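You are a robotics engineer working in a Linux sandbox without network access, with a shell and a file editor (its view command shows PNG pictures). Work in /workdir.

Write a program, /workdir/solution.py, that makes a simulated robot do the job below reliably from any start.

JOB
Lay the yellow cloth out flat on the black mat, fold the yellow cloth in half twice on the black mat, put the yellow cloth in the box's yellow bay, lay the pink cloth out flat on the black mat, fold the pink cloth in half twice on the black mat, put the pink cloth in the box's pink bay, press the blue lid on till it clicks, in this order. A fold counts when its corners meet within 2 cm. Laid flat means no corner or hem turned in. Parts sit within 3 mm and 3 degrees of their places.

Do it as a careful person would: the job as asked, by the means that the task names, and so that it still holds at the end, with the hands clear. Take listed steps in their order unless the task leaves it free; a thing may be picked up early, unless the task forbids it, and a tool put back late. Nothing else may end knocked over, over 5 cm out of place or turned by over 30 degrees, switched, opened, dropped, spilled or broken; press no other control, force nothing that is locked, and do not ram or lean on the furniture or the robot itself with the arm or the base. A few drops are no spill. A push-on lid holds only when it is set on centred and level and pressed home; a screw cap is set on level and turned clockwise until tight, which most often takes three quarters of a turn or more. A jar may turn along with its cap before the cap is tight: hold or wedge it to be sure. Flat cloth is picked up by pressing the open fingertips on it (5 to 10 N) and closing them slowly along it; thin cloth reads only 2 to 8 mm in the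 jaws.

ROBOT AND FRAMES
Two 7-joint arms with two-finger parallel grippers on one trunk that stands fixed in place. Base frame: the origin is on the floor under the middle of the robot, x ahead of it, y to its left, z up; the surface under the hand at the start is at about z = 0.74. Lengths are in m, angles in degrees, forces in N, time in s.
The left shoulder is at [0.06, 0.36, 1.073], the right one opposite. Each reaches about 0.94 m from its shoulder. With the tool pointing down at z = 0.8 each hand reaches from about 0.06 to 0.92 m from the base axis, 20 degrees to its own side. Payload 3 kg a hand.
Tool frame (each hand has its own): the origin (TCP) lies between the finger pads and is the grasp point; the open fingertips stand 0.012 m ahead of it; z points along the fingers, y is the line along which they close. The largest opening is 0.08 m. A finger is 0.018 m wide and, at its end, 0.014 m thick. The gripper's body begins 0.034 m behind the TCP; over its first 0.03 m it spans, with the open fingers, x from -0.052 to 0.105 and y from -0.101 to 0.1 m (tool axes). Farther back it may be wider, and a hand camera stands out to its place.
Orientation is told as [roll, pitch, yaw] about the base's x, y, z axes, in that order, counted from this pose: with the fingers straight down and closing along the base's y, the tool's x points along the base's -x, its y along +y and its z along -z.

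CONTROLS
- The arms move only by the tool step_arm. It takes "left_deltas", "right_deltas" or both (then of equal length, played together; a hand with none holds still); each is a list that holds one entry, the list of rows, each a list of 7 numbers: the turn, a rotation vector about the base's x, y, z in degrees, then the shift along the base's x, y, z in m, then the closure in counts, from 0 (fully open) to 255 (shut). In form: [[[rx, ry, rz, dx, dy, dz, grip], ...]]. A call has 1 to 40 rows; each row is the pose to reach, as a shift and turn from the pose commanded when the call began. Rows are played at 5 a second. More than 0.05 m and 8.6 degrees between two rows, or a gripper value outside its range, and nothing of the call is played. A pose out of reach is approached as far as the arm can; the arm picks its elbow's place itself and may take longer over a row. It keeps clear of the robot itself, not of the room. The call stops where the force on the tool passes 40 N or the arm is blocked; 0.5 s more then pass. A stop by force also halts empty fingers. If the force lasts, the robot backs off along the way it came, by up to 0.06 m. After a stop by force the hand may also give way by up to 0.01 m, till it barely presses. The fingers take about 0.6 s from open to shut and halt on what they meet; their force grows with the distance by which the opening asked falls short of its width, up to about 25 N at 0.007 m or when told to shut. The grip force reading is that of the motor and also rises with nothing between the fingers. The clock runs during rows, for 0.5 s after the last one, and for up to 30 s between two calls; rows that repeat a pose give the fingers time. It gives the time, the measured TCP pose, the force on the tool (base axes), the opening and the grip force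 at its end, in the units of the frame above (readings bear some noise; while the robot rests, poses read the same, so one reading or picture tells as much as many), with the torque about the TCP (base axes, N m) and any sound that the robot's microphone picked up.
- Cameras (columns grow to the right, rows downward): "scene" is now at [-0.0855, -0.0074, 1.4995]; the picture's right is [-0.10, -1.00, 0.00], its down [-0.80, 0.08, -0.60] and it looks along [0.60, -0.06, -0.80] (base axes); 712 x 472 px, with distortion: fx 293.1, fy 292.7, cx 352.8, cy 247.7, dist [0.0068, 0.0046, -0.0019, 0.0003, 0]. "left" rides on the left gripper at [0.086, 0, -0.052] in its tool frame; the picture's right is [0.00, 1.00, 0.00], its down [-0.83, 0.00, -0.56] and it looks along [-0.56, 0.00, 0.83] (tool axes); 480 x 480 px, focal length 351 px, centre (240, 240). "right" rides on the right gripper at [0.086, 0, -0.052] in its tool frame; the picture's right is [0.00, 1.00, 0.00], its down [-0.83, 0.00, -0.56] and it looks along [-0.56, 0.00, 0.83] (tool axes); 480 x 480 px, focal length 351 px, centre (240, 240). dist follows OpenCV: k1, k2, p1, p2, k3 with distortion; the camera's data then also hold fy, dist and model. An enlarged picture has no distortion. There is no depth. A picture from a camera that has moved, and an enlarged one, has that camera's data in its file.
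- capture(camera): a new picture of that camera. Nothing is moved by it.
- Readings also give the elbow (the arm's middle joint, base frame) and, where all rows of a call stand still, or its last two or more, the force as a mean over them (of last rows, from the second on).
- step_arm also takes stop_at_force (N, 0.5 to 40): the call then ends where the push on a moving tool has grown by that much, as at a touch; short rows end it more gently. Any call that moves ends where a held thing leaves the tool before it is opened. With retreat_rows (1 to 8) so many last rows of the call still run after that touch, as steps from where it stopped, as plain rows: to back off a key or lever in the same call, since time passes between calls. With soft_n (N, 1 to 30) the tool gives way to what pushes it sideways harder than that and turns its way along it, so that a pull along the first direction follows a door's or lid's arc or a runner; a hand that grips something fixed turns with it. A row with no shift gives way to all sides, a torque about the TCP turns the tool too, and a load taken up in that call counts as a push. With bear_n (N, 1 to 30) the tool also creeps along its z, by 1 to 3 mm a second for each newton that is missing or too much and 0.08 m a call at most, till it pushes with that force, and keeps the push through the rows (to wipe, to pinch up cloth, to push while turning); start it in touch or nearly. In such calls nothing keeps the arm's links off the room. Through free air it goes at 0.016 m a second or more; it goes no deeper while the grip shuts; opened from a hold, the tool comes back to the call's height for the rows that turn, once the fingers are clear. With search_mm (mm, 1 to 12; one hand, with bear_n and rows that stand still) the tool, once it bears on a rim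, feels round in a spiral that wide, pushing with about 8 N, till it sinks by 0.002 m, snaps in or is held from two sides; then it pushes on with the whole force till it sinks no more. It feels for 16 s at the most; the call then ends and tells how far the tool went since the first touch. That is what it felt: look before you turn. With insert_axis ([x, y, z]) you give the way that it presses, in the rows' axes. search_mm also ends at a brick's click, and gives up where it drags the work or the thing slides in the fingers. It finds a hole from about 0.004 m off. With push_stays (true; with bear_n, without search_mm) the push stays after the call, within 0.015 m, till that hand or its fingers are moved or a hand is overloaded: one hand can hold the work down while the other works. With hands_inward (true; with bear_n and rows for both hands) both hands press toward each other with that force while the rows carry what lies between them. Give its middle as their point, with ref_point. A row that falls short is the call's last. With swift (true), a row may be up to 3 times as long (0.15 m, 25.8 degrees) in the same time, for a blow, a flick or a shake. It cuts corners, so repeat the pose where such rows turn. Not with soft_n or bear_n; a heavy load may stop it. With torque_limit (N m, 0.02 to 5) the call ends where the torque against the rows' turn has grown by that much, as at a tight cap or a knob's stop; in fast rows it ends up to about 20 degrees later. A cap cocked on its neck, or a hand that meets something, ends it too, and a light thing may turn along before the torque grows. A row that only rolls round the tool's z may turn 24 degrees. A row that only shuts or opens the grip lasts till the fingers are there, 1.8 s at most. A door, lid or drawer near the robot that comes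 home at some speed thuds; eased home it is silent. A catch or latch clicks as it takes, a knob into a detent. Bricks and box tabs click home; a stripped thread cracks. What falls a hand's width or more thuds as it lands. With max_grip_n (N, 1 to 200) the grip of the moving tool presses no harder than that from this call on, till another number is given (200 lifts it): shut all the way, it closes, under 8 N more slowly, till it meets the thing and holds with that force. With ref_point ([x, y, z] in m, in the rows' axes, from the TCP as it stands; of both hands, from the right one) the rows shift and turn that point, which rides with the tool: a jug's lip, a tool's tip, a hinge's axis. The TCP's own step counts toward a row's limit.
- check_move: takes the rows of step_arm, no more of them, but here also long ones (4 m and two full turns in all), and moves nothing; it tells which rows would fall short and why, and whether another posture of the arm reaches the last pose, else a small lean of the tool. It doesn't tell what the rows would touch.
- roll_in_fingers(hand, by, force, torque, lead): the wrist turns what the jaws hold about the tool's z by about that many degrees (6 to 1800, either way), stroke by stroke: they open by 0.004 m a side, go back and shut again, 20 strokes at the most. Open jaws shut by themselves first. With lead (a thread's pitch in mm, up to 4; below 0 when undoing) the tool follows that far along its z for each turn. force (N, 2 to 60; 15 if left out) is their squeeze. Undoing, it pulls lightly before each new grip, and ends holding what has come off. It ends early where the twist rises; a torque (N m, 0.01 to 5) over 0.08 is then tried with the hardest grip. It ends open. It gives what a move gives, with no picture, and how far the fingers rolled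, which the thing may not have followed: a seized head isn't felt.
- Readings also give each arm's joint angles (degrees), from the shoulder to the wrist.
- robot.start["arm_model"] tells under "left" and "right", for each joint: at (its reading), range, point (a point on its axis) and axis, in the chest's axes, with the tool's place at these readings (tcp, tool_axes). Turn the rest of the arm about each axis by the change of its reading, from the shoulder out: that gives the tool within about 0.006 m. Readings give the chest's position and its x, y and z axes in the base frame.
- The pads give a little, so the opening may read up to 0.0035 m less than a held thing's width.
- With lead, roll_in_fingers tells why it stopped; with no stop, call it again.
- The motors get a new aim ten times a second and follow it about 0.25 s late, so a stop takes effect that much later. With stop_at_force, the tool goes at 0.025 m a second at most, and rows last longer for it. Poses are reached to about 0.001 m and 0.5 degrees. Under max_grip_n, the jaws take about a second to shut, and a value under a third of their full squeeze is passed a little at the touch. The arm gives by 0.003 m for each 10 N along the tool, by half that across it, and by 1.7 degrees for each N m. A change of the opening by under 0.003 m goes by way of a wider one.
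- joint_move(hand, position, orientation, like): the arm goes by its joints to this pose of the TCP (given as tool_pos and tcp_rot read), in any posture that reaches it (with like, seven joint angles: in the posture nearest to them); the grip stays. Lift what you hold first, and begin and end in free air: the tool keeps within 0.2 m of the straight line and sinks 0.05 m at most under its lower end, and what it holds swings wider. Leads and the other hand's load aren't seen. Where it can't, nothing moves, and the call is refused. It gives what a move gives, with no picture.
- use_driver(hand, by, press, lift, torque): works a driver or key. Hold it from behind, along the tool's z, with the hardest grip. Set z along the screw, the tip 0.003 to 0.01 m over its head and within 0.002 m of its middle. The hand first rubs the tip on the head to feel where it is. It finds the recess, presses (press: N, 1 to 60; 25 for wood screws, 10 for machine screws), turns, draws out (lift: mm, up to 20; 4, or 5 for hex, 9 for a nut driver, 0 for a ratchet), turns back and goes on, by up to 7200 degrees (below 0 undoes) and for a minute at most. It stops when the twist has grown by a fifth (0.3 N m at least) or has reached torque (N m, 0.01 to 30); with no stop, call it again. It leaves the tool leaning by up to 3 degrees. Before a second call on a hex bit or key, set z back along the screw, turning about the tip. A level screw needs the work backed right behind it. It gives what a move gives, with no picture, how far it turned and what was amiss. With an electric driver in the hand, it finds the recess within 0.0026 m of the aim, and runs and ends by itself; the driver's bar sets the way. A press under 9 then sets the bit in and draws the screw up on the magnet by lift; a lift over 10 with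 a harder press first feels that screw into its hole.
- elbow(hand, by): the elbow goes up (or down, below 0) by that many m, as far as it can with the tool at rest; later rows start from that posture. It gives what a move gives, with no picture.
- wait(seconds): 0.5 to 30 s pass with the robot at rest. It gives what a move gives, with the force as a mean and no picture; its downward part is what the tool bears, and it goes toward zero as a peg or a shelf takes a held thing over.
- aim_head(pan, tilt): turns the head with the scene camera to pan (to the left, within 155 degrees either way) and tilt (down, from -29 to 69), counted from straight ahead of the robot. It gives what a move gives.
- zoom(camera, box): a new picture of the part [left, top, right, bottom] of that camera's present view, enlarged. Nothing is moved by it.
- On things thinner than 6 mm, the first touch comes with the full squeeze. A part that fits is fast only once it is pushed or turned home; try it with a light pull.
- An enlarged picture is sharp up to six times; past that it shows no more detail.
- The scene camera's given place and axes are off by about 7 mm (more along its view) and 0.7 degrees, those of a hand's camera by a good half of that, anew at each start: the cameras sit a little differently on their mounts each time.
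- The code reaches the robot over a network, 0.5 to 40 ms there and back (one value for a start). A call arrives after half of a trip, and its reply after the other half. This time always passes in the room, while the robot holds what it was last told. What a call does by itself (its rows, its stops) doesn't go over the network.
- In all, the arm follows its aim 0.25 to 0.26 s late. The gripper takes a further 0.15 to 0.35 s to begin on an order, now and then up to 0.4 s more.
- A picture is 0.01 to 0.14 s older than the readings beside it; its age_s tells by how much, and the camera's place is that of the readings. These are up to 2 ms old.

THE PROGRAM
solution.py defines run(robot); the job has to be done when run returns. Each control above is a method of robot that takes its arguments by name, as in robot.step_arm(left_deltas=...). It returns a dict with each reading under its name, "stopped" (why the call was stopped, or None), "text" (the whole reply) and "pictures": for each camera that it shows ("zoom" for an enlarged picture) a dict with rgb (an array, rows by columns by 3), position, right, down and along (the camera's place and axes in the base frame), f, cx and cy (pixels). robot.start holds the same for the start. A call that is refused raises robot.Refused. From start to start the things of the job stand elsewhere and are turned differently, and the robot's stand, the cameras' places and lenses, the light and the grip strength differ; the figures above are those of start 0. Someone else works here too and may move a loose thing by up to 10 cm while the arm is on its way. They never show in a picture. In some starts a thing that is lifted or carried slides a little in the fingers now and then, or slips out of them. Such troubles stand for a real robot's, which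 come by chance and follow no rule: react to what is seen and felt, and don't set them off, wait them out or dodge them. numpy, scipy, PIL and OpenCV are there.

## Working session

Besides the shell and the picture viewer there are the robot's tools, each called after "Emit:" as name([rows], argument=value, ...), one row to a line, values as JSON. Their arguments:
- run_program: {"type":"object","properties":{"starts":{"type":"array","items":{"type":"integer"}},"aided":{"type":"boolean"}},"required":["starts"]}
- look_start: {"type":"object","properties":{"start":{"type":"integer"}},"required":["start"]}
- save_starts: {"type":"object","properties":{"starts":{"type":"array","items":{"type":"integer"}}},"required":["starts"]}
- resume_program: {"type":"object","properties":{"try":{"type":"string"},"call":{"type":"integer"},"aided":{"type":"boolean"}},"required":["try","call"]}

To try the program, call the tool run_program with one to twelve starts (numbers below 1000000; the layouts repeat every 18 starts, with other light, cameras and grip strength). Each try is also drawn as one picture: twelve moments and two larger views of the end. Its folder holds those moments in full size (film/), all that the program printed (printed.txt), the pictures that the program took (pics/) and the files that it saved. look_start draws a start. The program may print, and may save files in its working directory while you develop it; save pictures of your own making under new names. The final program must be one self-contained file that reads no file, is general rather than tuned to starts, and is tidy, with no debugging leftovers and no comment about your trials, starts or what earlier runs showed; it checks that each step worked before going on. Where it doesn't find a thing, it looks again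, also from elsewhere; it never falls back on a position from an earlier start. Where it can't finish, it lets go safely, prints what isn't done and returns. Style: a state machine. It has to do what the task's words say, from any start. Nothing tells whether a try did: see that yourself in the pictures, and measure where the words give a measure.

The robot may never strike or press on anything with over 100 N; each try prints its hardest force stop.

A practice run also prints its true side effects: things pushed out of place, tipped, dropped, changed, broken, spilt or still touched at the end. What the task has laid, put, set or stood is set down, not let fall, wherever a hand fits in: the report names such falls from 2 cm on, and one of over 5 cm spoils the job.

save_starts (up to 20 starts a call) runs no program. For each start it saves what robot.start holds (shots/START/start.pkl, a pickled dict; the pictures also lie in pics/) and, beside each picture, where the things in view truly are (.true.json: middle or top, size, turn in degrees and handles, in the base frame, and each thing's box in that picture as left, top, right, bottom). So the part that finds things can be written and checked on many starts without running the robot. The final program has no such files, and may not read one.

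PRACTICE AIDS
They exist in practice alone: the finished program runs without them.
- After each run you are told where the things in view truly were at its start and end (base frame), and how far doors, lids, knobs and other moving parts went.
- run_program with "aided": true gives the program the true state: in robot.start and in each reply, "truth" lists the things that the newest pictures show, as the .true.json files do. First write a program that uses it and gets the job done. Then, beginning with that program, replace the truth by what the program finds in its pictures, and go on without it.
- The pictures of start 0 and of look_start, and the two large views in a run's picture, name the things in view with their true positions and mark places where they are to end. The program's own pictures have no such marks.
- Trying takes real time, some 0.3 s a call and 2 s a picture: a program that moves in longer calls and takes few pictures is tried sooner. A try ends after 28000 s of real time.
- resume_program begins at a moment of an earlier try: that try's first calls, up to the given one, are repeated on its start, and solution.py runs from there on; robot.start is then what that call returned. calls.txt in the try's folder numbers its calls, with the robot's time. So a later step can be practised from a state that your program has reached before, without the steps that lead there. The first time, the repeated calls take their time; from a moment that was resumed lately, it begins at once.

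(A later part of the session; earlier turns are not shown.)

```bash
cd /workdir/dev; cat p2_cloth.py
```

```text
# ---------------------------------------------------------------- seeing a cloth

WEAVE_PERIOD = 0.0033
PINCH_GAP = 0.044
STRADDLE_GAP = 0.056


def cloth_mask(view, colour, cell):
    """The cloth in a picture whose pixels are `cell` wide; thin marks of its colour are left out."""
    mask = colour_mask(view.rgb, colour)
    cores = blobs(opened(mask, max(2, round(0.011 / cell))))
    if not cores:
        return None
    chroma = np.ptp(cv2.GaussianBlur(view.rgb, (3, 3), 0), axis=2)
    reach = max(2, round(0.002 / cell))
    rim = cv2.erode(mask.astype(np.uint8), disc(reach)) == 0
    mask &= ~(rim & (chroma < 0.45 * cv2.dilate(chroma, disc(reach))))
    return max(blobs(opened(mask, 1), cores[0].sum() // 2) or cores, key=lambda blob: (blob & cores[0]).sum())


def spot_cloth(view, colour):
    """Roughly where a cloth lies, or None."""
    grid = Grid((0.55, 0.05), 0.6, 0.003)
    found = blobs(opened(colour_mask(view.from_above(grid, TABLE_Z + 0.012), colour), 4), 400)
    return grid.cells(found[0]).mean(0) if found else None


def outline(mask, grid, spacing=0.001):
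    """The mask's outer edge as evenly spaced points, anticlockwise seen from above."""
    edge = max(cv2.findContours(mask.astype(np.uint8), cv2.RETR_EXTERNAL, cv2.CHAIN_APPROX_NONE)[0], key=len)
    points = ndimage.gaussian_filter1d(grid.xy(edge[:, 0]), 1.0, axis=0, mode="wrap")
    if cross(points, np.roll(points, -1, 0)).sum() < 0:
        points = points[::-1]
    points = np.vstack([points, points[:1]])
    length = np.concatenate([[0], np.cumsum(np.linalg.norm(np.diff(points, axis=0), axis=1))])
    at = np.arange(0, length[-1], spacing)
    return np.column_stack([np.interp(at, length, points[:, k]) for k in range(2)])


def inner_angles(points, arm):
    """The angle inside an anticlockwise outline at each point, between chords `arm` points long."""
    ahead, behind = np.roll(points, -arm, 0) - points, np.roll(points, arm, 0) - points
    return np.degrees(np.arctan2(cross(ahead, behind), (ahead * behind).sum(1))) % 360


def fit_line(points):
    """Middle, direction (from first to last point) and scatter of the best line through the points."""
    middle = points.mean(0)
    _, spread, axes = np.linalg.svd(points - middle, full_matrices=False)
    return middle, axes[0] * np.sign(axes[0] @ (points[-1] - points[0])), spread[1] / math.sqrt(len(points))


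def weave_field(grey, core, cell):
    """The threads' direction at every second pixel of a map, as a complex number of four times its heading."""
    mean = cv2.GaussianBlur(grey * core, (0, 0), 3) / (cv2.GaussianBlur(core, (0, 0), 3) + 1e-6)
    fine = np.clip(grey - mean, -0.06, 0.06) * core
    x = np.arange(-16, 17) * cell
    bell = np.exp(-0.5 * (x / 0.003) ** 2)
    total, moment = 1e-12, 0.0
    for angle in np.radians(np.arange(0, 180, 15)):
        down, right = (bell * np.exp(2j * np.pi * x * c / WEAVE_PERIOD) for c in (np.cos(angle), np.sin(angle)))
        rr, ii, ri, ir = (cv2.sepFilter2D(fine, -1, a, b)[::2, ::2] for a, b in (
            (right.real, down.real), (right.imag, down.imag), (right.real, down.imag), (right.imag, down.real)))
        power = cv2.GaussianBlur((rr - ii) ** 2 + (ri + ir) ** 2, (0, 0), 3) ** 2
        total, moment = total + power, moment - power * np.exp(4j * angle)
    return moment / total


class Rim:
    """The cloth's outline in one view. Hems run with the weave and stay bright; folds are shaded."""

    HEIGHT = 0.005

    def __init__(self, view, mask, grid):
        z = MAT_Z + self.HEIGHT
        self.view = view
        self.inside = view.from_above(grid, z, mask) > 127
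        self.grey = np.log(view.from_above(grid, z).astype(np.float32).sum(2) + 10)
        self.depth = cv2.distanceTransform(self.inside.astype(np.uint8), cv2.DIST_L2, 3) * grid.cell
        self.field = weave_field(self.grey, (self.depth > 0.0013).astype(np.float32), grid.cell)
        self.points = outline(self.inside, grid)
        self.sharpness = inner_angles(self.points, 5)
        tangent = np.roll(self.points, -6, 0) - np.roll(self.points, 6, 0)
        self.course = np.arctan2(tangent[:, 1], tangent[:, 0])
        inward = np.column_stack([-np.sin(self.course), np.cos(self.course)])
        at = np.clip(grid.pixels(self.points + 0.005 * inward), 0, grid.size - 1).astype(int) // 2
        self.weave = self.field[at[:, 1], at[:, 0]]
        deep, shallow = (np.mean([grid.read(self.grey, self.points + d * inward) for d in depths], 0)
                         for depths in ((0.006, 0.007, 0.008, 0.009), (0.0013, 0.0018, 0.0023)))
        self.shade = np.clip((ndimage.gaussian_filter1d(deep - shallow, 3, mode="wrap") - 0.02) / 0.08, 0, 1)

    def index_of(self, tip):
        seen = self.view.raised(tip.xy, MAT_Z + tip.height, MAT_Z + self.HEIGHT)
        return int(np.argmin(np.linalg.norm(self.points - seen, axis=1) * 12000 + self.sharpness))

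    def agreement(self, part, course):
        """1 where the weave runs along the course, -1 where it runs on the bias."""
        return float((self.weave[part] * np.exp(-4j * course)).real.mean())

    def corner_signs(self, tip):
        """Angle and bluntness of a tip, and the lesser agreement and greater shade of its two edges."""
        k = self.index_of(tip)
        arms = [(k + sense * np.arange(26)) % len(self.points) for sense in (1, -1)]
        ahead, behind = (heading(fit_line(self.points[arm[2:]])[1]) for arm in arms)
        (first, u, _), (second, v, _) = (fit_line(self.points[arm[3:13]]) for arm in arms)
        bluntness = 0.005
        if abs(cross(u, v)) > 0.2:
            meeting = first + u * cross(second - first, v) / cross(u, v)
            bluntness = min(np.linalg.norm(self.points - meeting, axis=1).min(), bluntness)
        agreement = min(self.agreement(arm[6:], math.radians(c)) for arm, c in zip(arms, (ahead, behind)))
        return (behind - ahead) % 360, bluntness, agreement, max(self.shade[arm[9:]].mean() for arm in arms)

    def edge_signs(self, a, b):
        """Length, agreement with the weave, shade and bulge of the outline from tip a anticlockwise to tip b."""
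        first, last = self.index_of(a), self.index_of(b)
        part = (first + np.arange(max((last - first) % len(self.points), 40))) % len(self.points)
        chord = unit(b.xy - a.xy)
        bulge = np.abs(cross(chord, self.points[part] - self.points[first])).max()
        length = np.linalg.norm(np.diff(self.points[np.append(part[::20], last)], axis=0), axis=1).sum()
        part = part[15:-15]
        return (length, self.agreement(part, math.radians(heading(chord))), self.agreement(part, self.course[part]),
                self.shade[part].mean(), bulge)


class Tip:
    """A point where the cloth's outline juts out: a real corner, or merely the end of a fold."""

    def __init__(self, xy, height):
        self.xy, self.height = xy, height
        self.out = None
        self.belief = 0.0


class Grip:
    """A place to pinch: the fingertips either press on the cloth or stand on both sides of it."""

    def __init__(self, xy, yaw=0.0, cost=0.0, pressed=True):
        self.xy, self.yaw, self.cost, self.pressed = xy, yaw, cost, pressed
        self.gap = PINCH_GAP if pressed else STRADDLE_GAP


class Sight:
    """A cloth as two views from different places show it."""

    def __init__(self, views, colour):
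        self.views, self.colour = views, colour
        self.masks, seen = [], []
        for view in views:
            mask = cloth_mask(view, colour, (view.eye[2] - MAT_Z) / view.focal[0])
            self.masks.append(mask.astype(np.uint8) * 255)
            seen.append(view.on_plane(np.argwhere(mask)[::50, ::-1], MAT_Z))
        low, high = np.vstack(seen).min(0), np.vstack(seen).max(0)
        self.grid = Grid((low + high) / 2, min(max(high - low) / 2, 0.35) + 0.02, 0.0005)
        self.cover = np.any([self.slice(self.grid, h) for h in (0.001, 0.004, 0.008, 0.012, 0.017, 0.023)], 0)
        self.footprint = self.slice(self.grid, 0.002)
        self.area = self.footprint.sum() * self.grid.cell ** 2
        self.cells = self.grid.cells(self.cover)[::7]
        self.centre = self.cells.mean(0)

    def slice(self, grid, height):
        """Where both views allow cloth at this height over the mat."""
        first, second = (v.from_above(grid, MAT_Z + height, m) > 127 for v, m in zip(self.views, self.masks))
        return first & second

    def clutter(self):
        """Points on the other coloured things that lie near the cloth."""
        grid = Grid(self.centre, 0.26, 0.004)
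        foreign = True
        for view, mask in zip(self.views, self.masks):
            rgb = view.from_above(grid, MAT_Z + 0.005)
            coloured = np.ptp(rgb, axis=2) > np.maximum(0.28 * rgb.max(2), 30)
            foreign = foreign & coloured & (view.from_above(grid, MAT_Z + 0.005, mask) == 0)
        return grid.cells(opened(foreign, 3))

    def locate(self, view, xy):
        """The tip that one view shows at xy, at the height where it best fits the other view."""
        heights = np.arange(0.0, 0.05, 0.0007)
        places = [view.raised(xy, MAT_Z + Rim.HEIGHT, MAT_Z + height) for height in heights]
        misfits = []
        for place, height in zip(places, heights):
            grid = Grid(place, 0.007, 0.0005)
            first, second = (v.from_above(grid, MAT_Z + height, m) for v, m in zip(self.views, self.masks))
            misfits.append(cv2.absdiff(first, second).mean() / 255 + 0.5 * height)
        best = int(np.argmin(misfits))
        return Tip(places[best], heights[best])

    def rims(self):
        return [Rim(view, mask, self.grid) for view, mask in zip(self.views, self.masks)]

    def tips(self):
        found = []
        for rim in self.rims:
            fine = (rim.sharpness + inner_angles(rim.points, 14)) / 2
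            for angles, apart in ((fine, 0.015), (inner_angles(rim.points, 30), 0.03)):
                peaks = (angles == ndimage.minimum_filter1d(angles, 21, mode="wrap")) & (angles < 150)
                found += [(apart, angles[k], rim.view, rim.points[k]) for k in np.flatnonzero(peaks)]
        tips = []
        for apart, _, view, xy in sorted(found, key=lambda f: f[:2]):
            tip = self.locate(view, xy)
            near = self.cells[np.linalg.norm(self.cells - tip.xy, axis=1) < 0.03]
            if len(near) and all(dist(tip.xy, other.xy) > apart for other in tips):
                tip.out = unit(tip.xy - near.mean(0))
                tip.belief = corner_belief(*np.mean([rim.corner_signs(tip) for rim in self.rims], 0))
                tips.append(tip)
        return tips

    def grip_at(self, tip, yaw):
        """The best place near a tip for a hand with this yaw, or None."""
        along, across = np.meshgrid(*[np.arange(-100, 101) * 0.001] * 2)
        points = tip.xy + along[..., None] * direction(yaw) + across[..., None] * direction(yaw + 90)
        cloth = self.grid.read(self.cover, points).astype(np.float32)
        reach = np.hypot(along, across)

        def under_fingers(gap, grow):
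            share = cv2.blur(cloth, (19 + 2 * grow, 15 + 2 * grow))
            return [np.roll(share, sense * round(gap * 500 + 7), 0) for sense in (1, -1)]

        support = np.minimum(*under_fingers(PINCH_GAP, 0))
        pressing = np.where(support > 0.55, reach / 0.03 + 0.4 - 1.2 * np.minimum(support, 0.75), 9.0)
        between = cv2.blur(cloth, (19, round(STRADDLE_GAP * 1000))) * STRADDLE_GAP
        free = (np.maximum(*under_fingers(STRADDLE_GAP, 2)) < 0.01) & (between > 0.009)
        offset = np.linalg.norm(points - tip.xy + 0.02 * tip.out, axis=2)
        straddling = np.where(free, 0.6 + offset / 0.012 + abs(cross(direction(yaw), tip.out)), 9.0)
        costs = np.minimum(pressing, straddling)
        best = np.unravel_index(np.argmin(costs), costs.shape)
        if costs[best] > 1.6:
            return None
        return Grip(points[best], yaw, float(costs[best]), bool(pressing[best] <= straddling[best]))

    def rectangle(self):
        return Rectangle.around(self.edge)

    def edge(self):
        return outline(self.footprint, self.grid)

    def corners_by(self, yaw):
        """The tips at the outline's corners, anticlockwise from the far left of one who faces `yaw`."""
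        return [min(self.tips, key=lambda tip: dist(tip.xy, c)) for c in Rectangle.around(self.edge, yaw).corners()]

    def edge_toward(self, place, course):
        """Where a line from a place on the cloth meets its outline."""
        offsets = self.edge - place
        return self.edge[np.argmin(np.abs(cross(course, offsets)) + (offsets @ course < 0))]

    def side_middles(self, yaw):
        """The middles of the outline's left and right side, for one who faces `yaw`."""
        corners = [tip.xy for tip in self.corners_by(yaw)]
        sides = [((a + b) / 2, -perp(unit(b - a))) for a, b in (corners[:2], corners[2:])]
        return [self.edge_toward(middle - 0.04 * out, out) for middle, out in sides]

    def missing_corner(self):
        """Where two hems of a nearly square outline would meet, and how far short of that the cloth ends."""
        frame, corners = self.rectangle, []
        for signs in itertools.product((1, -1), (1, -1)):
            inset = frame.size / 2 - frame.local(self.edge) * signs
            hems = [self.edge[(inset[:, k] < 0.035) & (np.abs(inset[:, 1 - k] - 0.11) < 0.05)] for k in range(2)]
            if min(map(len, hems)) > 50:
                (first, u, _), (second, v, _) = map(fit_line, hems)
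                corners.append(first + u * cross(second - first, v) / cross(u, v))
        return max(((c, nearest(c[None], self.edge)) for c in corners), key=lambda c: c[1], default=(None, 0.0))

    def edges(self):
        """Pairs of tips, anticlockwise, each with how much it looks like a whole hem."""
        for a, b in itertools.permutations(self.tips, 2):
            if 0.11 < dist(a.xy, b.xy) < 0.3:
                signs = np.mean([rim.edge_signs(a, b) for rim in self.rims], 0)
                yield hem_belief(*signs) * (0.6 + 0.4 * a.belief) * (0.6 + 0.4 * b.belief), a, b


def bared_hem(view, colour, hem, inward):
    """The middle of a strip's upper hem near `hem`, the way inward from it, and how far the lower hem juts out."""
    depths, places = np.arange(-0.012, 0.03, 0.0002), np.arange(-0.05, 0.05, 0.0005)
    rgb = view.sample(hem + places[:, None, None] * perp(inward) + depths[None, :, None] * inward, MAT_Z + 0.002)
    cloth = colour_mask(rgb, colour)
    edge = ndimage.median_filter(np.argmax(ndimage.uniform_filter1d(cloth * 1.0, 5, axis=1) > 0.5, axis=1), 9)
    grey = ndimage.gaussian_filter(np.log(rgb.sum(2) + 10.0), (1.5, 0.8))
    dip = np.roll(grey, -4, 1) - grey - 0.4 * np.maximum(grey - np.roll(grey, 3, 1), 0)
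    beyond = np.arange(len(depths)) - edge[:, None]
    gain = np.select([(beyond < 0) | (beyond > 125), beyond <= 6], [-1.0, 0.09], np.clip(dip, -0.1, 0.2))
    totals = [gain[0]]
    for row in gain[1:]:
        totals.append(row + np.maximum(totals[-1], ndimage.maximum_filter1d(totals[-1], 3) - 0.03))
    line = [int(np.argmax(totals[-1]))]
    for total in totals[-2::-1]:
        k = line[-1]
        line.append(max((k, max(k - 1, 0), min(k + 1, len(total) - 1)), key=lambda j: total[j] - 0.03 * (j != k)))
    line = np.array(line[::-1])
    trace("hem", rgb, edge, line, gain[np.arange(len(line)), line].mean())  # DEV
    spots = {place: np.abs(places - place) < 0.012 for place in (-0.036, 0.036)}
    ends = [hem + place * perp(inward) + inward * depths[line][near].mean() for place, near in spots.items()]
    bared = np.array([(depths[line] - depths[edge])[near].mean() for near in spots.values()])
    return (ends[0] + ends[1]) / 2, -perp(unit(ends[1] - ends[0])), bared


def corner_belief(angle, bluntness, agreement, shade):
    score = 0.5 - max(abs(angle - 90) - 8, 0) / 12 - (bluntness - 0.001) / 0.0007 + 2.5 * agreement - 2.0 * shade
    return 1 / (1 + math.exp(-score))


def hem_belief(length, along_chord, along_rim, shade, bulge):
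    return float(np.interp(length, [0.10, 0.15, 0.23, 0.275, 0.32], [0.2, 0.55, 1.0, 1.0, 0.0])
                 * np.interp(0.6 * along_chord + 0.4 * along_rim, [-0.5, 0.0, 0.8], [0.0, 0.3, 1.0])
                 * (1 - 0.5 * shade) * np.interp(bulge, [0.02, 0.07], [1.0, 0.0]))


def hem_left_lying(view, colour):
    """Whether a close view of the shut fingertips shows a hem that runs straight past them, not in between them."""
    rgb = cv2.GaussianBlur(view.rgb, (5, 5), 0)
    chroma = np.ptp(rgb, axis=2) * colour_mask(rgb, colour)
    cloth = chroma > 0.5 * np.median(chroma[chroma > 0] if chroma.any() else 0)
    edge = np.where(cloth.any(0), cloth.argmax(0) / len(cloth), 1.0)
    reach = len(edge) // 8
    dips = edge[reach:-reach] - np.maximum(edge[:-2 * reach], edge[2 * reach:])
    trace("cusp", dips[2 * reach:-2 * reach].max())  # DEV
    return dips[2 * reach:-2 * reach].max() < 0.025
```

```bash
cd /workdir/dev; cat p3_box.py p4_plan.py
```

```text
# ---------------------------------------------------------------- seeing the box and the lid

BAY_PLACE = {"yellow": -0.0875, "pink": 0.0875}
BAY_SIZE = 0.167
FRAME_SIZE = 0.146
PLATE_Z = 0.749
HOME_PLATE_Z = 0.783
LID_SIGHT_Z = 0.765


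def bay_of(box, colour):
    return Rectangle(box.at([BAY_PLACE[colour], 0.0]), box.yaw, (BAY_SIZE, BAY_SIZE))


def spot_box(view):
    """Roughly where the yellow and the pink frame on the box's floor are, or None."""
    grid, stencil = Grid((0.55, -0.15), 0.55, 0.004), Grid((0, 0), 0.202, 0.004)
    rgb = view.from_above(grid, FLOOR_Z)
    masks = {colour: colour_mask(rgb, colour, 0.6).astype(np.float32) for colour in BAY_PLACE}
    best, found = 0.4, None
    for yaw in range(-180, 180, 5):
        scores = []
        for colour, mask in masks.items():
            beyond = bay_of(Rectangle((0, 0), yaw, BOX_SIZE), colour).outside(stencil.points) + (BAY_SIZE - FRAME_SIZE) / 2
            frame, wall = (beyond < 0) & (beyond > -0.014), (beyond > 0.004) & (beyond < 0.02)
            scores.append(cv2.filter2D(mask, -1, (frame / frame.sum() - wall / wall.sum()).astype(np.float32)))
        score = np.sqrt(np.prod(np.maximum(scores, 0), 0))
        if score.max() > best:
            best, found = score.max(), Rectangle(grid.cells(score == score.max())[0], yaw, BOX_SIZE)
    trace("spot", float(best))  # DEV
    return found


def spot_lid(view):
    """Roughly where the deep blue lid lies, or None."""
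    grid = Grid((0.55, -0.25), 0.55, 0.003)
    hsv = cv2.cvtColor(cv2.GaussianBlur(view.from_above(grid, LID_SIGHT_Z), (5, 5), 0), cv2.COLOR_RGB2HSV_FULL)
    hue = hsv[..., 0] * 360.0 / 256
    for least in (210, 207, 213, 204, 216, 200, 220):
        for blob in blobs(opened(closed((hue > least) & (hue < 245) & (hsv[..., 1] > 100), 1), 5), 4500):
            lid = Rectangle.around(grid.cells(blob))
            if lid.size[0] < lid.size[1]:
                lid = Rectangle(lid.centre, wrap(lid.yaw + 90, 180), lid.size[::-1])
            if np.abs(lid.size - BOX_SIZE).max() < 0.04:
                return Rectangle(lid.centre, lid.yaw, BOX_SIZE)
    return None


class Lid(Rectangle):
    """The lid's outline, at the height where it has its true size."""

    SKIRT = 0.003

    def __init__(self, view, seen):
        self.edge_z = view.eye[2] - (view.eye[2] - LID_SIGHT_Z) * sum(BOX_SIZE) / seen.size.sum()
        self.plate_z = self.edge_z + self.SKIRT
        super().__init__(view.raised(seen.centre, LID_SIGHT_Z, self.edge_z), wrap(seen.yaw, 180), BOX_SIZE)

    def still_there(self, view):
        """Whether a close view shows its long sides and its far end where they were."""
        half, offsets = self.size / 2, np.linspace(-0.012, 0.012, 49)
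        sides = [[(x, sense * (half[1] + d)) for d in offsets] for sense in (1, -1) for x in (0.1, 0.12, 0.14)]
        end = [[(half[0] + d, y) for d in offsets] for y in (-0.04, 0.0, 0.04)]
        steps = end_of_blue(view.sample(self.at(sides + end), self.plate_z).astype(float))
        errors = np.where(steps.max(1) > 0.08, np.abs(offsets[steps.argmax(1)]), 1.0)
        trace("lies_at", steps.max(1), offsets[steps.argmax(1)]); trace("save", "hover", dict(whole=view))  # DEV
        return np.median(errors.reshape(3, 3), axis=1).max() < 0.006


def lies_in_bay(view, bay, colour):
    """Whether a view from above shows a cloth that fills its bay's frame and keeps within the bay's walls."""
    grid = Grid(bay.centre, 0.16, 0.001)
    beyond = bay.outside(grid.points)
    low, high = (colour_mask(view.from_above(grid, z), colour) for z in (FLOOR_Z + 0.006, RIM_Z))
    cloth = [blob for blob in blobs(opened(high, 2), 400) if (blob & (beyond < 0)).any()]
    trace("bay", low[beyond < -0.028].mean(), [beyond[blob].max() for blob in cloth])  # DEV
    return low[beyond < -0.028].mean() > 0.8 and all(beyond[blob].max() < 0.003 for blob in cloth)


def bright_line(profiles):
    grey = ndimage.gaussian_filter1d(np.log(profiles.sum(2) + 10), 3.0, axis=1)
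    return grey - np.maximum(np.roll(grey, 16, 1), np.roll(grey, -16, 1))


def end_of_blue(profiles):
    blueness = np.log(profiles[..., 2] + 10) - np.log(profiles[..., :2].mean(2) + 10)
    return -8 * ndimage.gaussian_filter1d(blueness, 3.0, axis=1, order=1)


def fit_outline(view, guess, z, strength, reaches):
    """The rectangle at height z on whose sides `strength` peaks, or None if too little of it shows."""
    shape = guess
    for reach in reaches:
        offsets = np.arange(-reach - 0.005, reach + 0.005, 0.00025)
        points, sides = [], []
        for side in range(4):
            out = direction(shape.yaw + 90 * side)
            along = np.linspace(-0.44, 0.44, 24) * shape.size[1 - side % 2]
            rows = (shape.centre + out * (shape.size[side % 2] / 2 + offsets)[None, :, None]
                    + perp(out) * along[:, None, None])
            profiles = np.mean([view.sample(rows + perp(out) * s, z) for s in (-0.002, 0.0, 0.002)], 0)
            for row, peaks in zip(rows[:, 20:-20], strength(profiles)[:, 20:-20]):
                if peaks.max() > 0.02:
                    points.append(row[np.argmax(peaks)])
                    sides.append(side)
        points, sides = np.reshape(points, (-1, 2)), np.array(sides, int)

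        def misfit(x):
            local = Rectangle(x[:2], math.degrees(x[2]), x[3:]).local(points)[np.arange(len(sides)), sides % 2]
            return np.concatenate([np.where(sides < 2, local, -local) - x[3 + sides % 2] / 2,
                                   (x[3:] - guess.size) / 10]) / 0.0005

        x = np.array([*shape.centre, math.radians(shape.yaw), *shape.size])
        for loss in ("soft_l1", "cauchy"):
            x = optimize.least_squares(misfit, x, loss=loss, x_scale=0.001).x
        shape = Rectangle(x[:2], math.degrees(x[2]), x[3:])
    fitting = np.bincount(sides[np.abs(misfit(x)[:-2]) < 2], minlength=4)
    trace("outline", shape.centre, shape.yaw, shape.size, fitting)  # DEV
    return shape if fitting.min() >= 6 else None


# ---------------------------------------------------------------- where the hands can go

PINCH_Z = MAT_Z + TIP
FULL_STRETCH = 0.712
OWN_SIDE = 0.22
TRAIL = 0.26
SLIDE_LEAN = 15
TRAILER = 0.08
STOW_HEIGHTS = ((-0.22, 0.015), (-0.17, 0.035), (-0.12, 0.07), (-0.06, 0.07), (-0.01, 0.06), (0.03, 0.045), (0.05, 0.028))
BODY = np.array([[x, y, -0.045] for x in (-0.05, 0.0, 0.032) for y in np.linspace(-0.098, 0.098, 15)]
                + [[x, y, -0.045] for x in np.linspace(0.04, 0.105, 5) for y in (-0.018, 0.018)])


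def leaned(p, toward, degrees):
    """The pose with its fingers tipped toward a level direction, about the tool point."""
    lean = Rotation.from_rotvec(np.array([toward[1], -toward[0], 0.0]) * degrees, degrees=True)
    angles = (lean * Rotation.from_euler("xyz", p[3:], degrees=True)).as_euler("xyz", degrees=True)
    return np.array([*p[:3], angles[0], angles[1], wrap(angles[2], about=p[5])])


def trailing(xy, yaw, forward, lean):
    """A pose on the mat whose fingers trail behind the hand, so that they slide forward without digging in."""
    return leaned(pose(xy, PINCH_Z + 0.014 * math.sin(math.radians(lean)), yaw), -forward, lean)


def above(p, height):
    return p + [0, 0, height, 0, 0, 0]


def drawn_back(p, distance):
    """The pose, moved back along its fingers."""
    return np.array([*placed(p, [0, 0, -distance]), *p[3:]])


def within_reach(hand, p):
    """The pose, tipped outward as far as the arm needs to get there."""
    outward = unit(p[:2] - SHOULDER[hand][:2])
    for degrees in range(0, 40, 3):
        tipped = leaned(p, outward, degrees)
        if stretch_of_arm(hand, tipped) < FULL_STRETCH - 0.015:
            break
    return tipped


def can_reach(hand, p):
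    turn = SIDE[hand] * (p[5] - heading(p[:2] - SHOULDER[hand][:2]))
    return -195 < turn < 105 and 0.24 < stretch_of_arm(hand, p) < FULL_STRETCH


def vantage(hand, eye, target, yaw=0.0):
    """The pose that aims the hand's camera at a target from `eye`, or from as near to there as the arm gets."""
    back = np.append(unit(SHOULDER[hand][:2] - eye[:2]), 0.0)
    for distance in np.arange(0, 0.3, 0.01):
        p = aimed(eye + back * distance, target, yaw)
        if stretch_of_arm(hand, p) < FULL_STRETCH - 0.015:
            break
    return p


def placed(p, points):
    """Points given in the tool's frame, in the base frame."""
    return p[:3] + np.asarray(points) @ tool_axes(p).T


def nearest(a, b):
    return float(np.linalg.norm(a[:, None] - b[None], axis=2).min())


def hands_clear(poses):
    """Whether the two grippers, wrists and forearms stay apart at these poses."""
    def forearm(hand):
        wrist = placed(poses[hand], [0, 0, -0.2])[:2]
        return wrist + np.linspace(0, 0.3, 12)[:, None] * unit(SHOULDER[hand][:2] - wrist)

    return (nearest(*(placed(poses[h], BODY)[:, :2] for h in HANDS)) > 0.014
            and nearest(*map(forearm, HANDS)) > 0.15)


def stages_clear(stages, count=6):
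    """Whether both hands can pass from each stage (a pose for each hand) to the next."""
    return all(hands_clear({h: a[h] + (b[h] - a[h]) * share for h in HANDS})
               for a, b in zip(stages, stages[1:]) for share in np.linspace(0, 1, count + 1)[1:])


def ways_of(stages):
    return {h: [stage[h] for stage in stages] for h in stages[0]}


def parked(hand):
    return pose((0.45, SIDE[hand] * 0.48), 1.08)


def route(now, goals):
    """Stages that take the hands to their goals without their meeting."""
    def spaced(poses, gap):
        line = unit(poses["left"][:2] - poses["right"][:2])
        return {h: within_reach(h, pose(p[:2] + SIDE[h] * gap * unit(line + [0, 1]), max(p[2], 0.9), p[5]))
                for h, p in poses.items()}

    for stages in ([], [spaced(goals, 0.06)], [spaced(now, 0.06)], [spaced(now, 0.07), spaced(goals, 0.07)]):
        if stages_clear([now, *stages, goals], 10):
            return [*stages, goals]
    return [spaced(now, 0.14), spaced(goals, 0.14), goals]


class Pair:
    """Both hands holding a cloth between them; each is turned by its own angle from facing the other."""

    def __init__(self, grips, turns=None, lean=0.0):
        line = grips["left"].xy - grips["right"].xy
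        self.grips = grips
        self.centre = (grips["left"].xy + grips["right"].xy) / 2
        self.yaw = wrap(heading(line) - 90)
        self.span = float(np.linalg.norm(line))
        self.turns = turns or {h: 0.0 for h in HANDS}
        self.lean = lean

    def at(self, centre, yaw, height):
        """The hands' poses with their middle at `centre` and their fingertips so high over the mat."""
        poses = {}
        for h in HANDS:
            out = SIDE[h] * direction(yaw + 90)
            z = PINCH_Z + height + 0.008 * math.sin(math.radians(self.lean))
            p = leaned(pose(centre + out * self.span / 2, z, yaw - SIDE[h] * 90 + self.turns[h]), -out, self.lean)
            poses[h] = within_reach(h, p) if height > 0 else p
        return poses

    def pinches(self):
        return self.at(self.centre, self.yaw, 0.0)

    def swing(self, centre, yaw, heights):
        """Stages that carry the cloth from where it was pinched to a new place and heading."""
        count = max(2, math.ceil(abs(yaw - self.yaw) / 20))
        return [self.at(self.centre + (centre - self.centre) * k, self.yaw + (yaw - self.yaw) * k,
                        np.interp(k, [0, 0.5], heights)) for k in np.linspace(0, 1, count + 1)]


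class Table:
    """What stands on the table, and the moves that it leaves room for."""

    def __init__(self, mat, box):
        self.mat, self.box = mat, box
        self.clutter = np.zeros((0, 2))

    def has_room(self, hand, p, gap):
        """Whether the hand reaches this low pose and keeps off the box and other things."""
        half = gap / 2 + 0.028
        fingers = placed(p, [[x, y, 0] for x in (-0.012, 0.012) for y in np.linspace(-half, half, 5)])[:, :2]
        body = placed(p, BODY + [0, 0, 0.011])
        low = body[body[:, 2] < RIM_Z + 0.005, :2]
        return (can_reach(hand, p) and self.box.outside(np.vstack([fingers, low])).min() > 0.008
                and (not len(self.clutter) or nearest(fingers, self.clutter) > 0.004))

    def plan_trail(self, hand, yaw, out):
        """Where one hand, which holds a tip that points `out`, trails the cloth across the mat: (cost, hang, laid)."""
        options = []
        for course, shift in itertools.product((50, 230, 130, 310), (0.0, 0.025, 0.05)):
            way = direction(course)
            middle = self.mat.centre + shift * unit(SHOULDER[hand][:2] - self.mat.centre)
            last_yaw = wrap(yaw + course - heading(out), about=-SIDE[hand] * 45)
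            laid = pose(middle + 0.135 * way, PINCH_Z + 0.006, last_yaw)
            hang = within_reach(hand, pose(middle - 0.225 * way, 1.09, last_yaw))
            if (self.has_room(hand, laid, OPEN / 2) and can_reach(hand, hang)
                    and all(SIDE[hand] * p[1] > -OWN_SIDE for p in (hang, laid))):
                options.append((shift * 5 + 0.3 * (course % 180 > 90) + abs(last_yaw - yaw) / 600, hang, laid))
        return min(options, key=lambda option: option[0], default=None)

    def plan_drag(self, sight, tip):
        """The hand and the grip with which to lift the cloth by a tip."""
        options = []
        for hand, swerve, flip in itertools.product(HANDS, (0, -25, 25, -50, 50), (0, 180)):
            yaw = wrap(heading(tip.out) + flip + swerve, about=-SIDE[hand] * 45)
            grip = SIDE[hand] * tip.xy[1] > -OWN_SIDE and sight.grip_at(tip, yaw)
            if grip and self.has_room(hand, pose(grip.xy, PINCH_Z, yaw), grip.gap):
                trail = self.plan_trail(hand, yaw, tip.out)
                if trail:
                    options.append((grip.cost + trail[0] + abs(yaw) / 600, hand, grip))
        return min(options, key=lambda option: option[0])[1:] if options else None

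    def landing_for(self, pair, way):
        """Where the pair ends when it trails the cloth along the mat, toward (-1) or away from (1) the robot."""
        left = max(pair.span - 0.24, 0.0) / 2
        for lead in np.arange(0.12 if pair.span < 0.25 else 0.05, 0.03, -0.015):
            end = self.mat.at([way * lead, left])
            if all(self.has_room(h, p, PINCH_GAP) for h, p in
                   pair.at(end + way * direction(self.mat.yaw) * 0.012, self.mat.yaw, 0.0).items()):
                return end
        return None

    def plan_slide(self, sight, a, b):
        """Both hands press on the corners a and b and draw the cloth along: (first poses, last poses), or None."""
        along = unit(b.xy - a.xy)
        forward = -perp(along)
        spots = [a.xy + 0.015 * along - 0.02 * forward, b.xy - 0.015 * along - 0.02 * forward]
        course = wrap(self.mat.yaw, 90, heading(forward))
        middle = (spots[0] + spots[1]) / 2
        ahead, aside = direction(course), direction(course + 90)
        room = CLOTH_SIZE / 2 - 0.008 - (middle - self.mat.centre) @ ahead
        lengths = np.arange(np.clip(room, 0.03, 0.1), 0.015, -0.01)
        for lean, length in sorted(itertools.product((SLIDE_LEAN, 8, 0), lengths), key=lambda c: -c[0] - 400 * c[1]):
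            drift = np.clip((self.mat.centre - middle) @ aside, -length / 3, length / 3)
            turn = np.clip(course - heading(forward), -length * 200, length * 200)
            reach = direction(heading(along) + turn) * (dist(*spots) / 2 + 0.003)
            ends = [middle + ahead * length + aside * drift + sense * reach for sense in (-1, 1)]
            for order in ((0, 1), (1, 0)):
                yaw = wrap(heading(spots[order[0]] - spots[order[1]]) - 90)
                first, last = ({h: trailing(places[k], yaw + turned - SIDE[h] * 90, forward, lean)
                                for h, k in zip(HANDS, order)} for places, turned in ((spots, 0), (ends, turn)))
                if abs(yaw) < 100 and all(hands_clear(poses) and all(self.has_room(h, poses[h], 0.0) for h in HANDS)
                                          for poses in (first, last)):
                    return first, last
        return None

    def plan_sweep(self, corner, out, depth):
        """The hand and pose with which one finger holds the cloth while the other turns a corner out."""
        options = []
        for hand, flip in itertools.product(HANDS, (90, -90)):
            yaw = wrap(heading(out) + flip, about=-SIDE[hand] * 45)
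            p = pose(corner - out * (2 * depth + 0.022), PINCH_Z + 0.002, yaw)
            if SIDE[hand] * corner[1] > -OWN_SIDE and self.has_room(hand, p + [*(out * OPEN / 2), 0, 0, 0, 0], OPEN):
                options.append((dist(corner, SHOULDER[hand][:2]) + abs(yaw) / 300, hand, p))
        return min(options, key=lambda option: option[0])[1:] if options else None

    def plan_spread(self, sight, a, b, turn_over):
        """Both hands lift the cloth by two tips and lay it down stretched: (cost, pair, way)."""
        best = None
        for tips in (dict(zip(HANDS, (a, b))), dict(zip(HANDS, (b, a)))):
            yaw = wrap(heading(tips["left"].xy - tips["right"].xy) - 90)
            if abs(yaw) > 100:
                continue
            way = 1.0 if (direction(yaw) @ (a.xy - sight.centre) > 0) != turn_over else -1.0
            choices = {h: [] for h in HANDS}
            for h, turn in itertools.product(HANDS, (0, -20, 20, -40, 40, -65, 65, -90, 90)):
                grip_yaw = yaw - SIDE[h] * 90 + turn
                grip = sight.grip_at(tips[h], grip_yaw)
                if grip and self.has_room(h, pose(grip.xy, PINCH_Z, grip_yaw), grip.gap):
                    choices[h].append((grip.cost + math.sqrt(abs(turn) / 120), grip))
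            for left, right in sorted(itertools.product(*choices.values()), key=lambda c: c[0][0] + c[1][0]):
                cost = left[0] + right[0] + abs(yaw) / 100
                if best and cost >= best[0]:
                    break
                pair = Pair({"left": left[1], "right": right[1]})
                pair.turns = {h: pair.grips[h].yaw - pair.yaw + SIDE[h] * 90 for h in HANDS}
                end = self.landing_for(pair, way) if hands_clear(pair.pinches()) else None
                if end is not None:
                    hang = end - TRAIL * way * direction(self.mat.yaw)
                    stages = pair.swing(hang, self.mat.yaw, (0.1, 0.27))
                    if stages_clear(stages, 1) and all(can_reach(h, s[h]) for s in stages for h in HANDS):
                        best = (cost, pair, way)
        return best

    def plan_stow(self, held, out, colour):
        """Poses that tow a packet, held by its side that faces `out`, squarely over the box's wall into its bay."""
        bay, course = bay_of(self.box, colour), -self.box.axes[1]
        course = course * np.sign(course @ (bay.centre - self.mat.centre))
        tail, facing, poses = held[:2] - TRAILER * out, heading(out), []
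        while not poses or along < STOW_HEIGHTS[-1][0]:
            target = bay.centre + course * ((tail - bay.centre) @ course + 0.045)
            swerve = wrap(heading(target - tail) - facing)
            facing += np.clip(swerve, -8, 8)
            tail = tail + direction(facing) * np.interp(abs(swerve), [8, 30], [0.015, 0.003])
            place = tail + TRAILER * direction(facing)
            along = (place - bay.centre) @ course
            place = place - course * max(along - STOW_HEIGHTS[-1][0], 0.0)
            poses.append(pose(place, FLOOR_Z + TIP + np.interp(along, *zip(*STOW_HEIGHTS)), held[5] + facing - heading(out)))
        return poses + [poses[-1] + [*(0.003 * course), -0.016, 0, 0, 0]]
```

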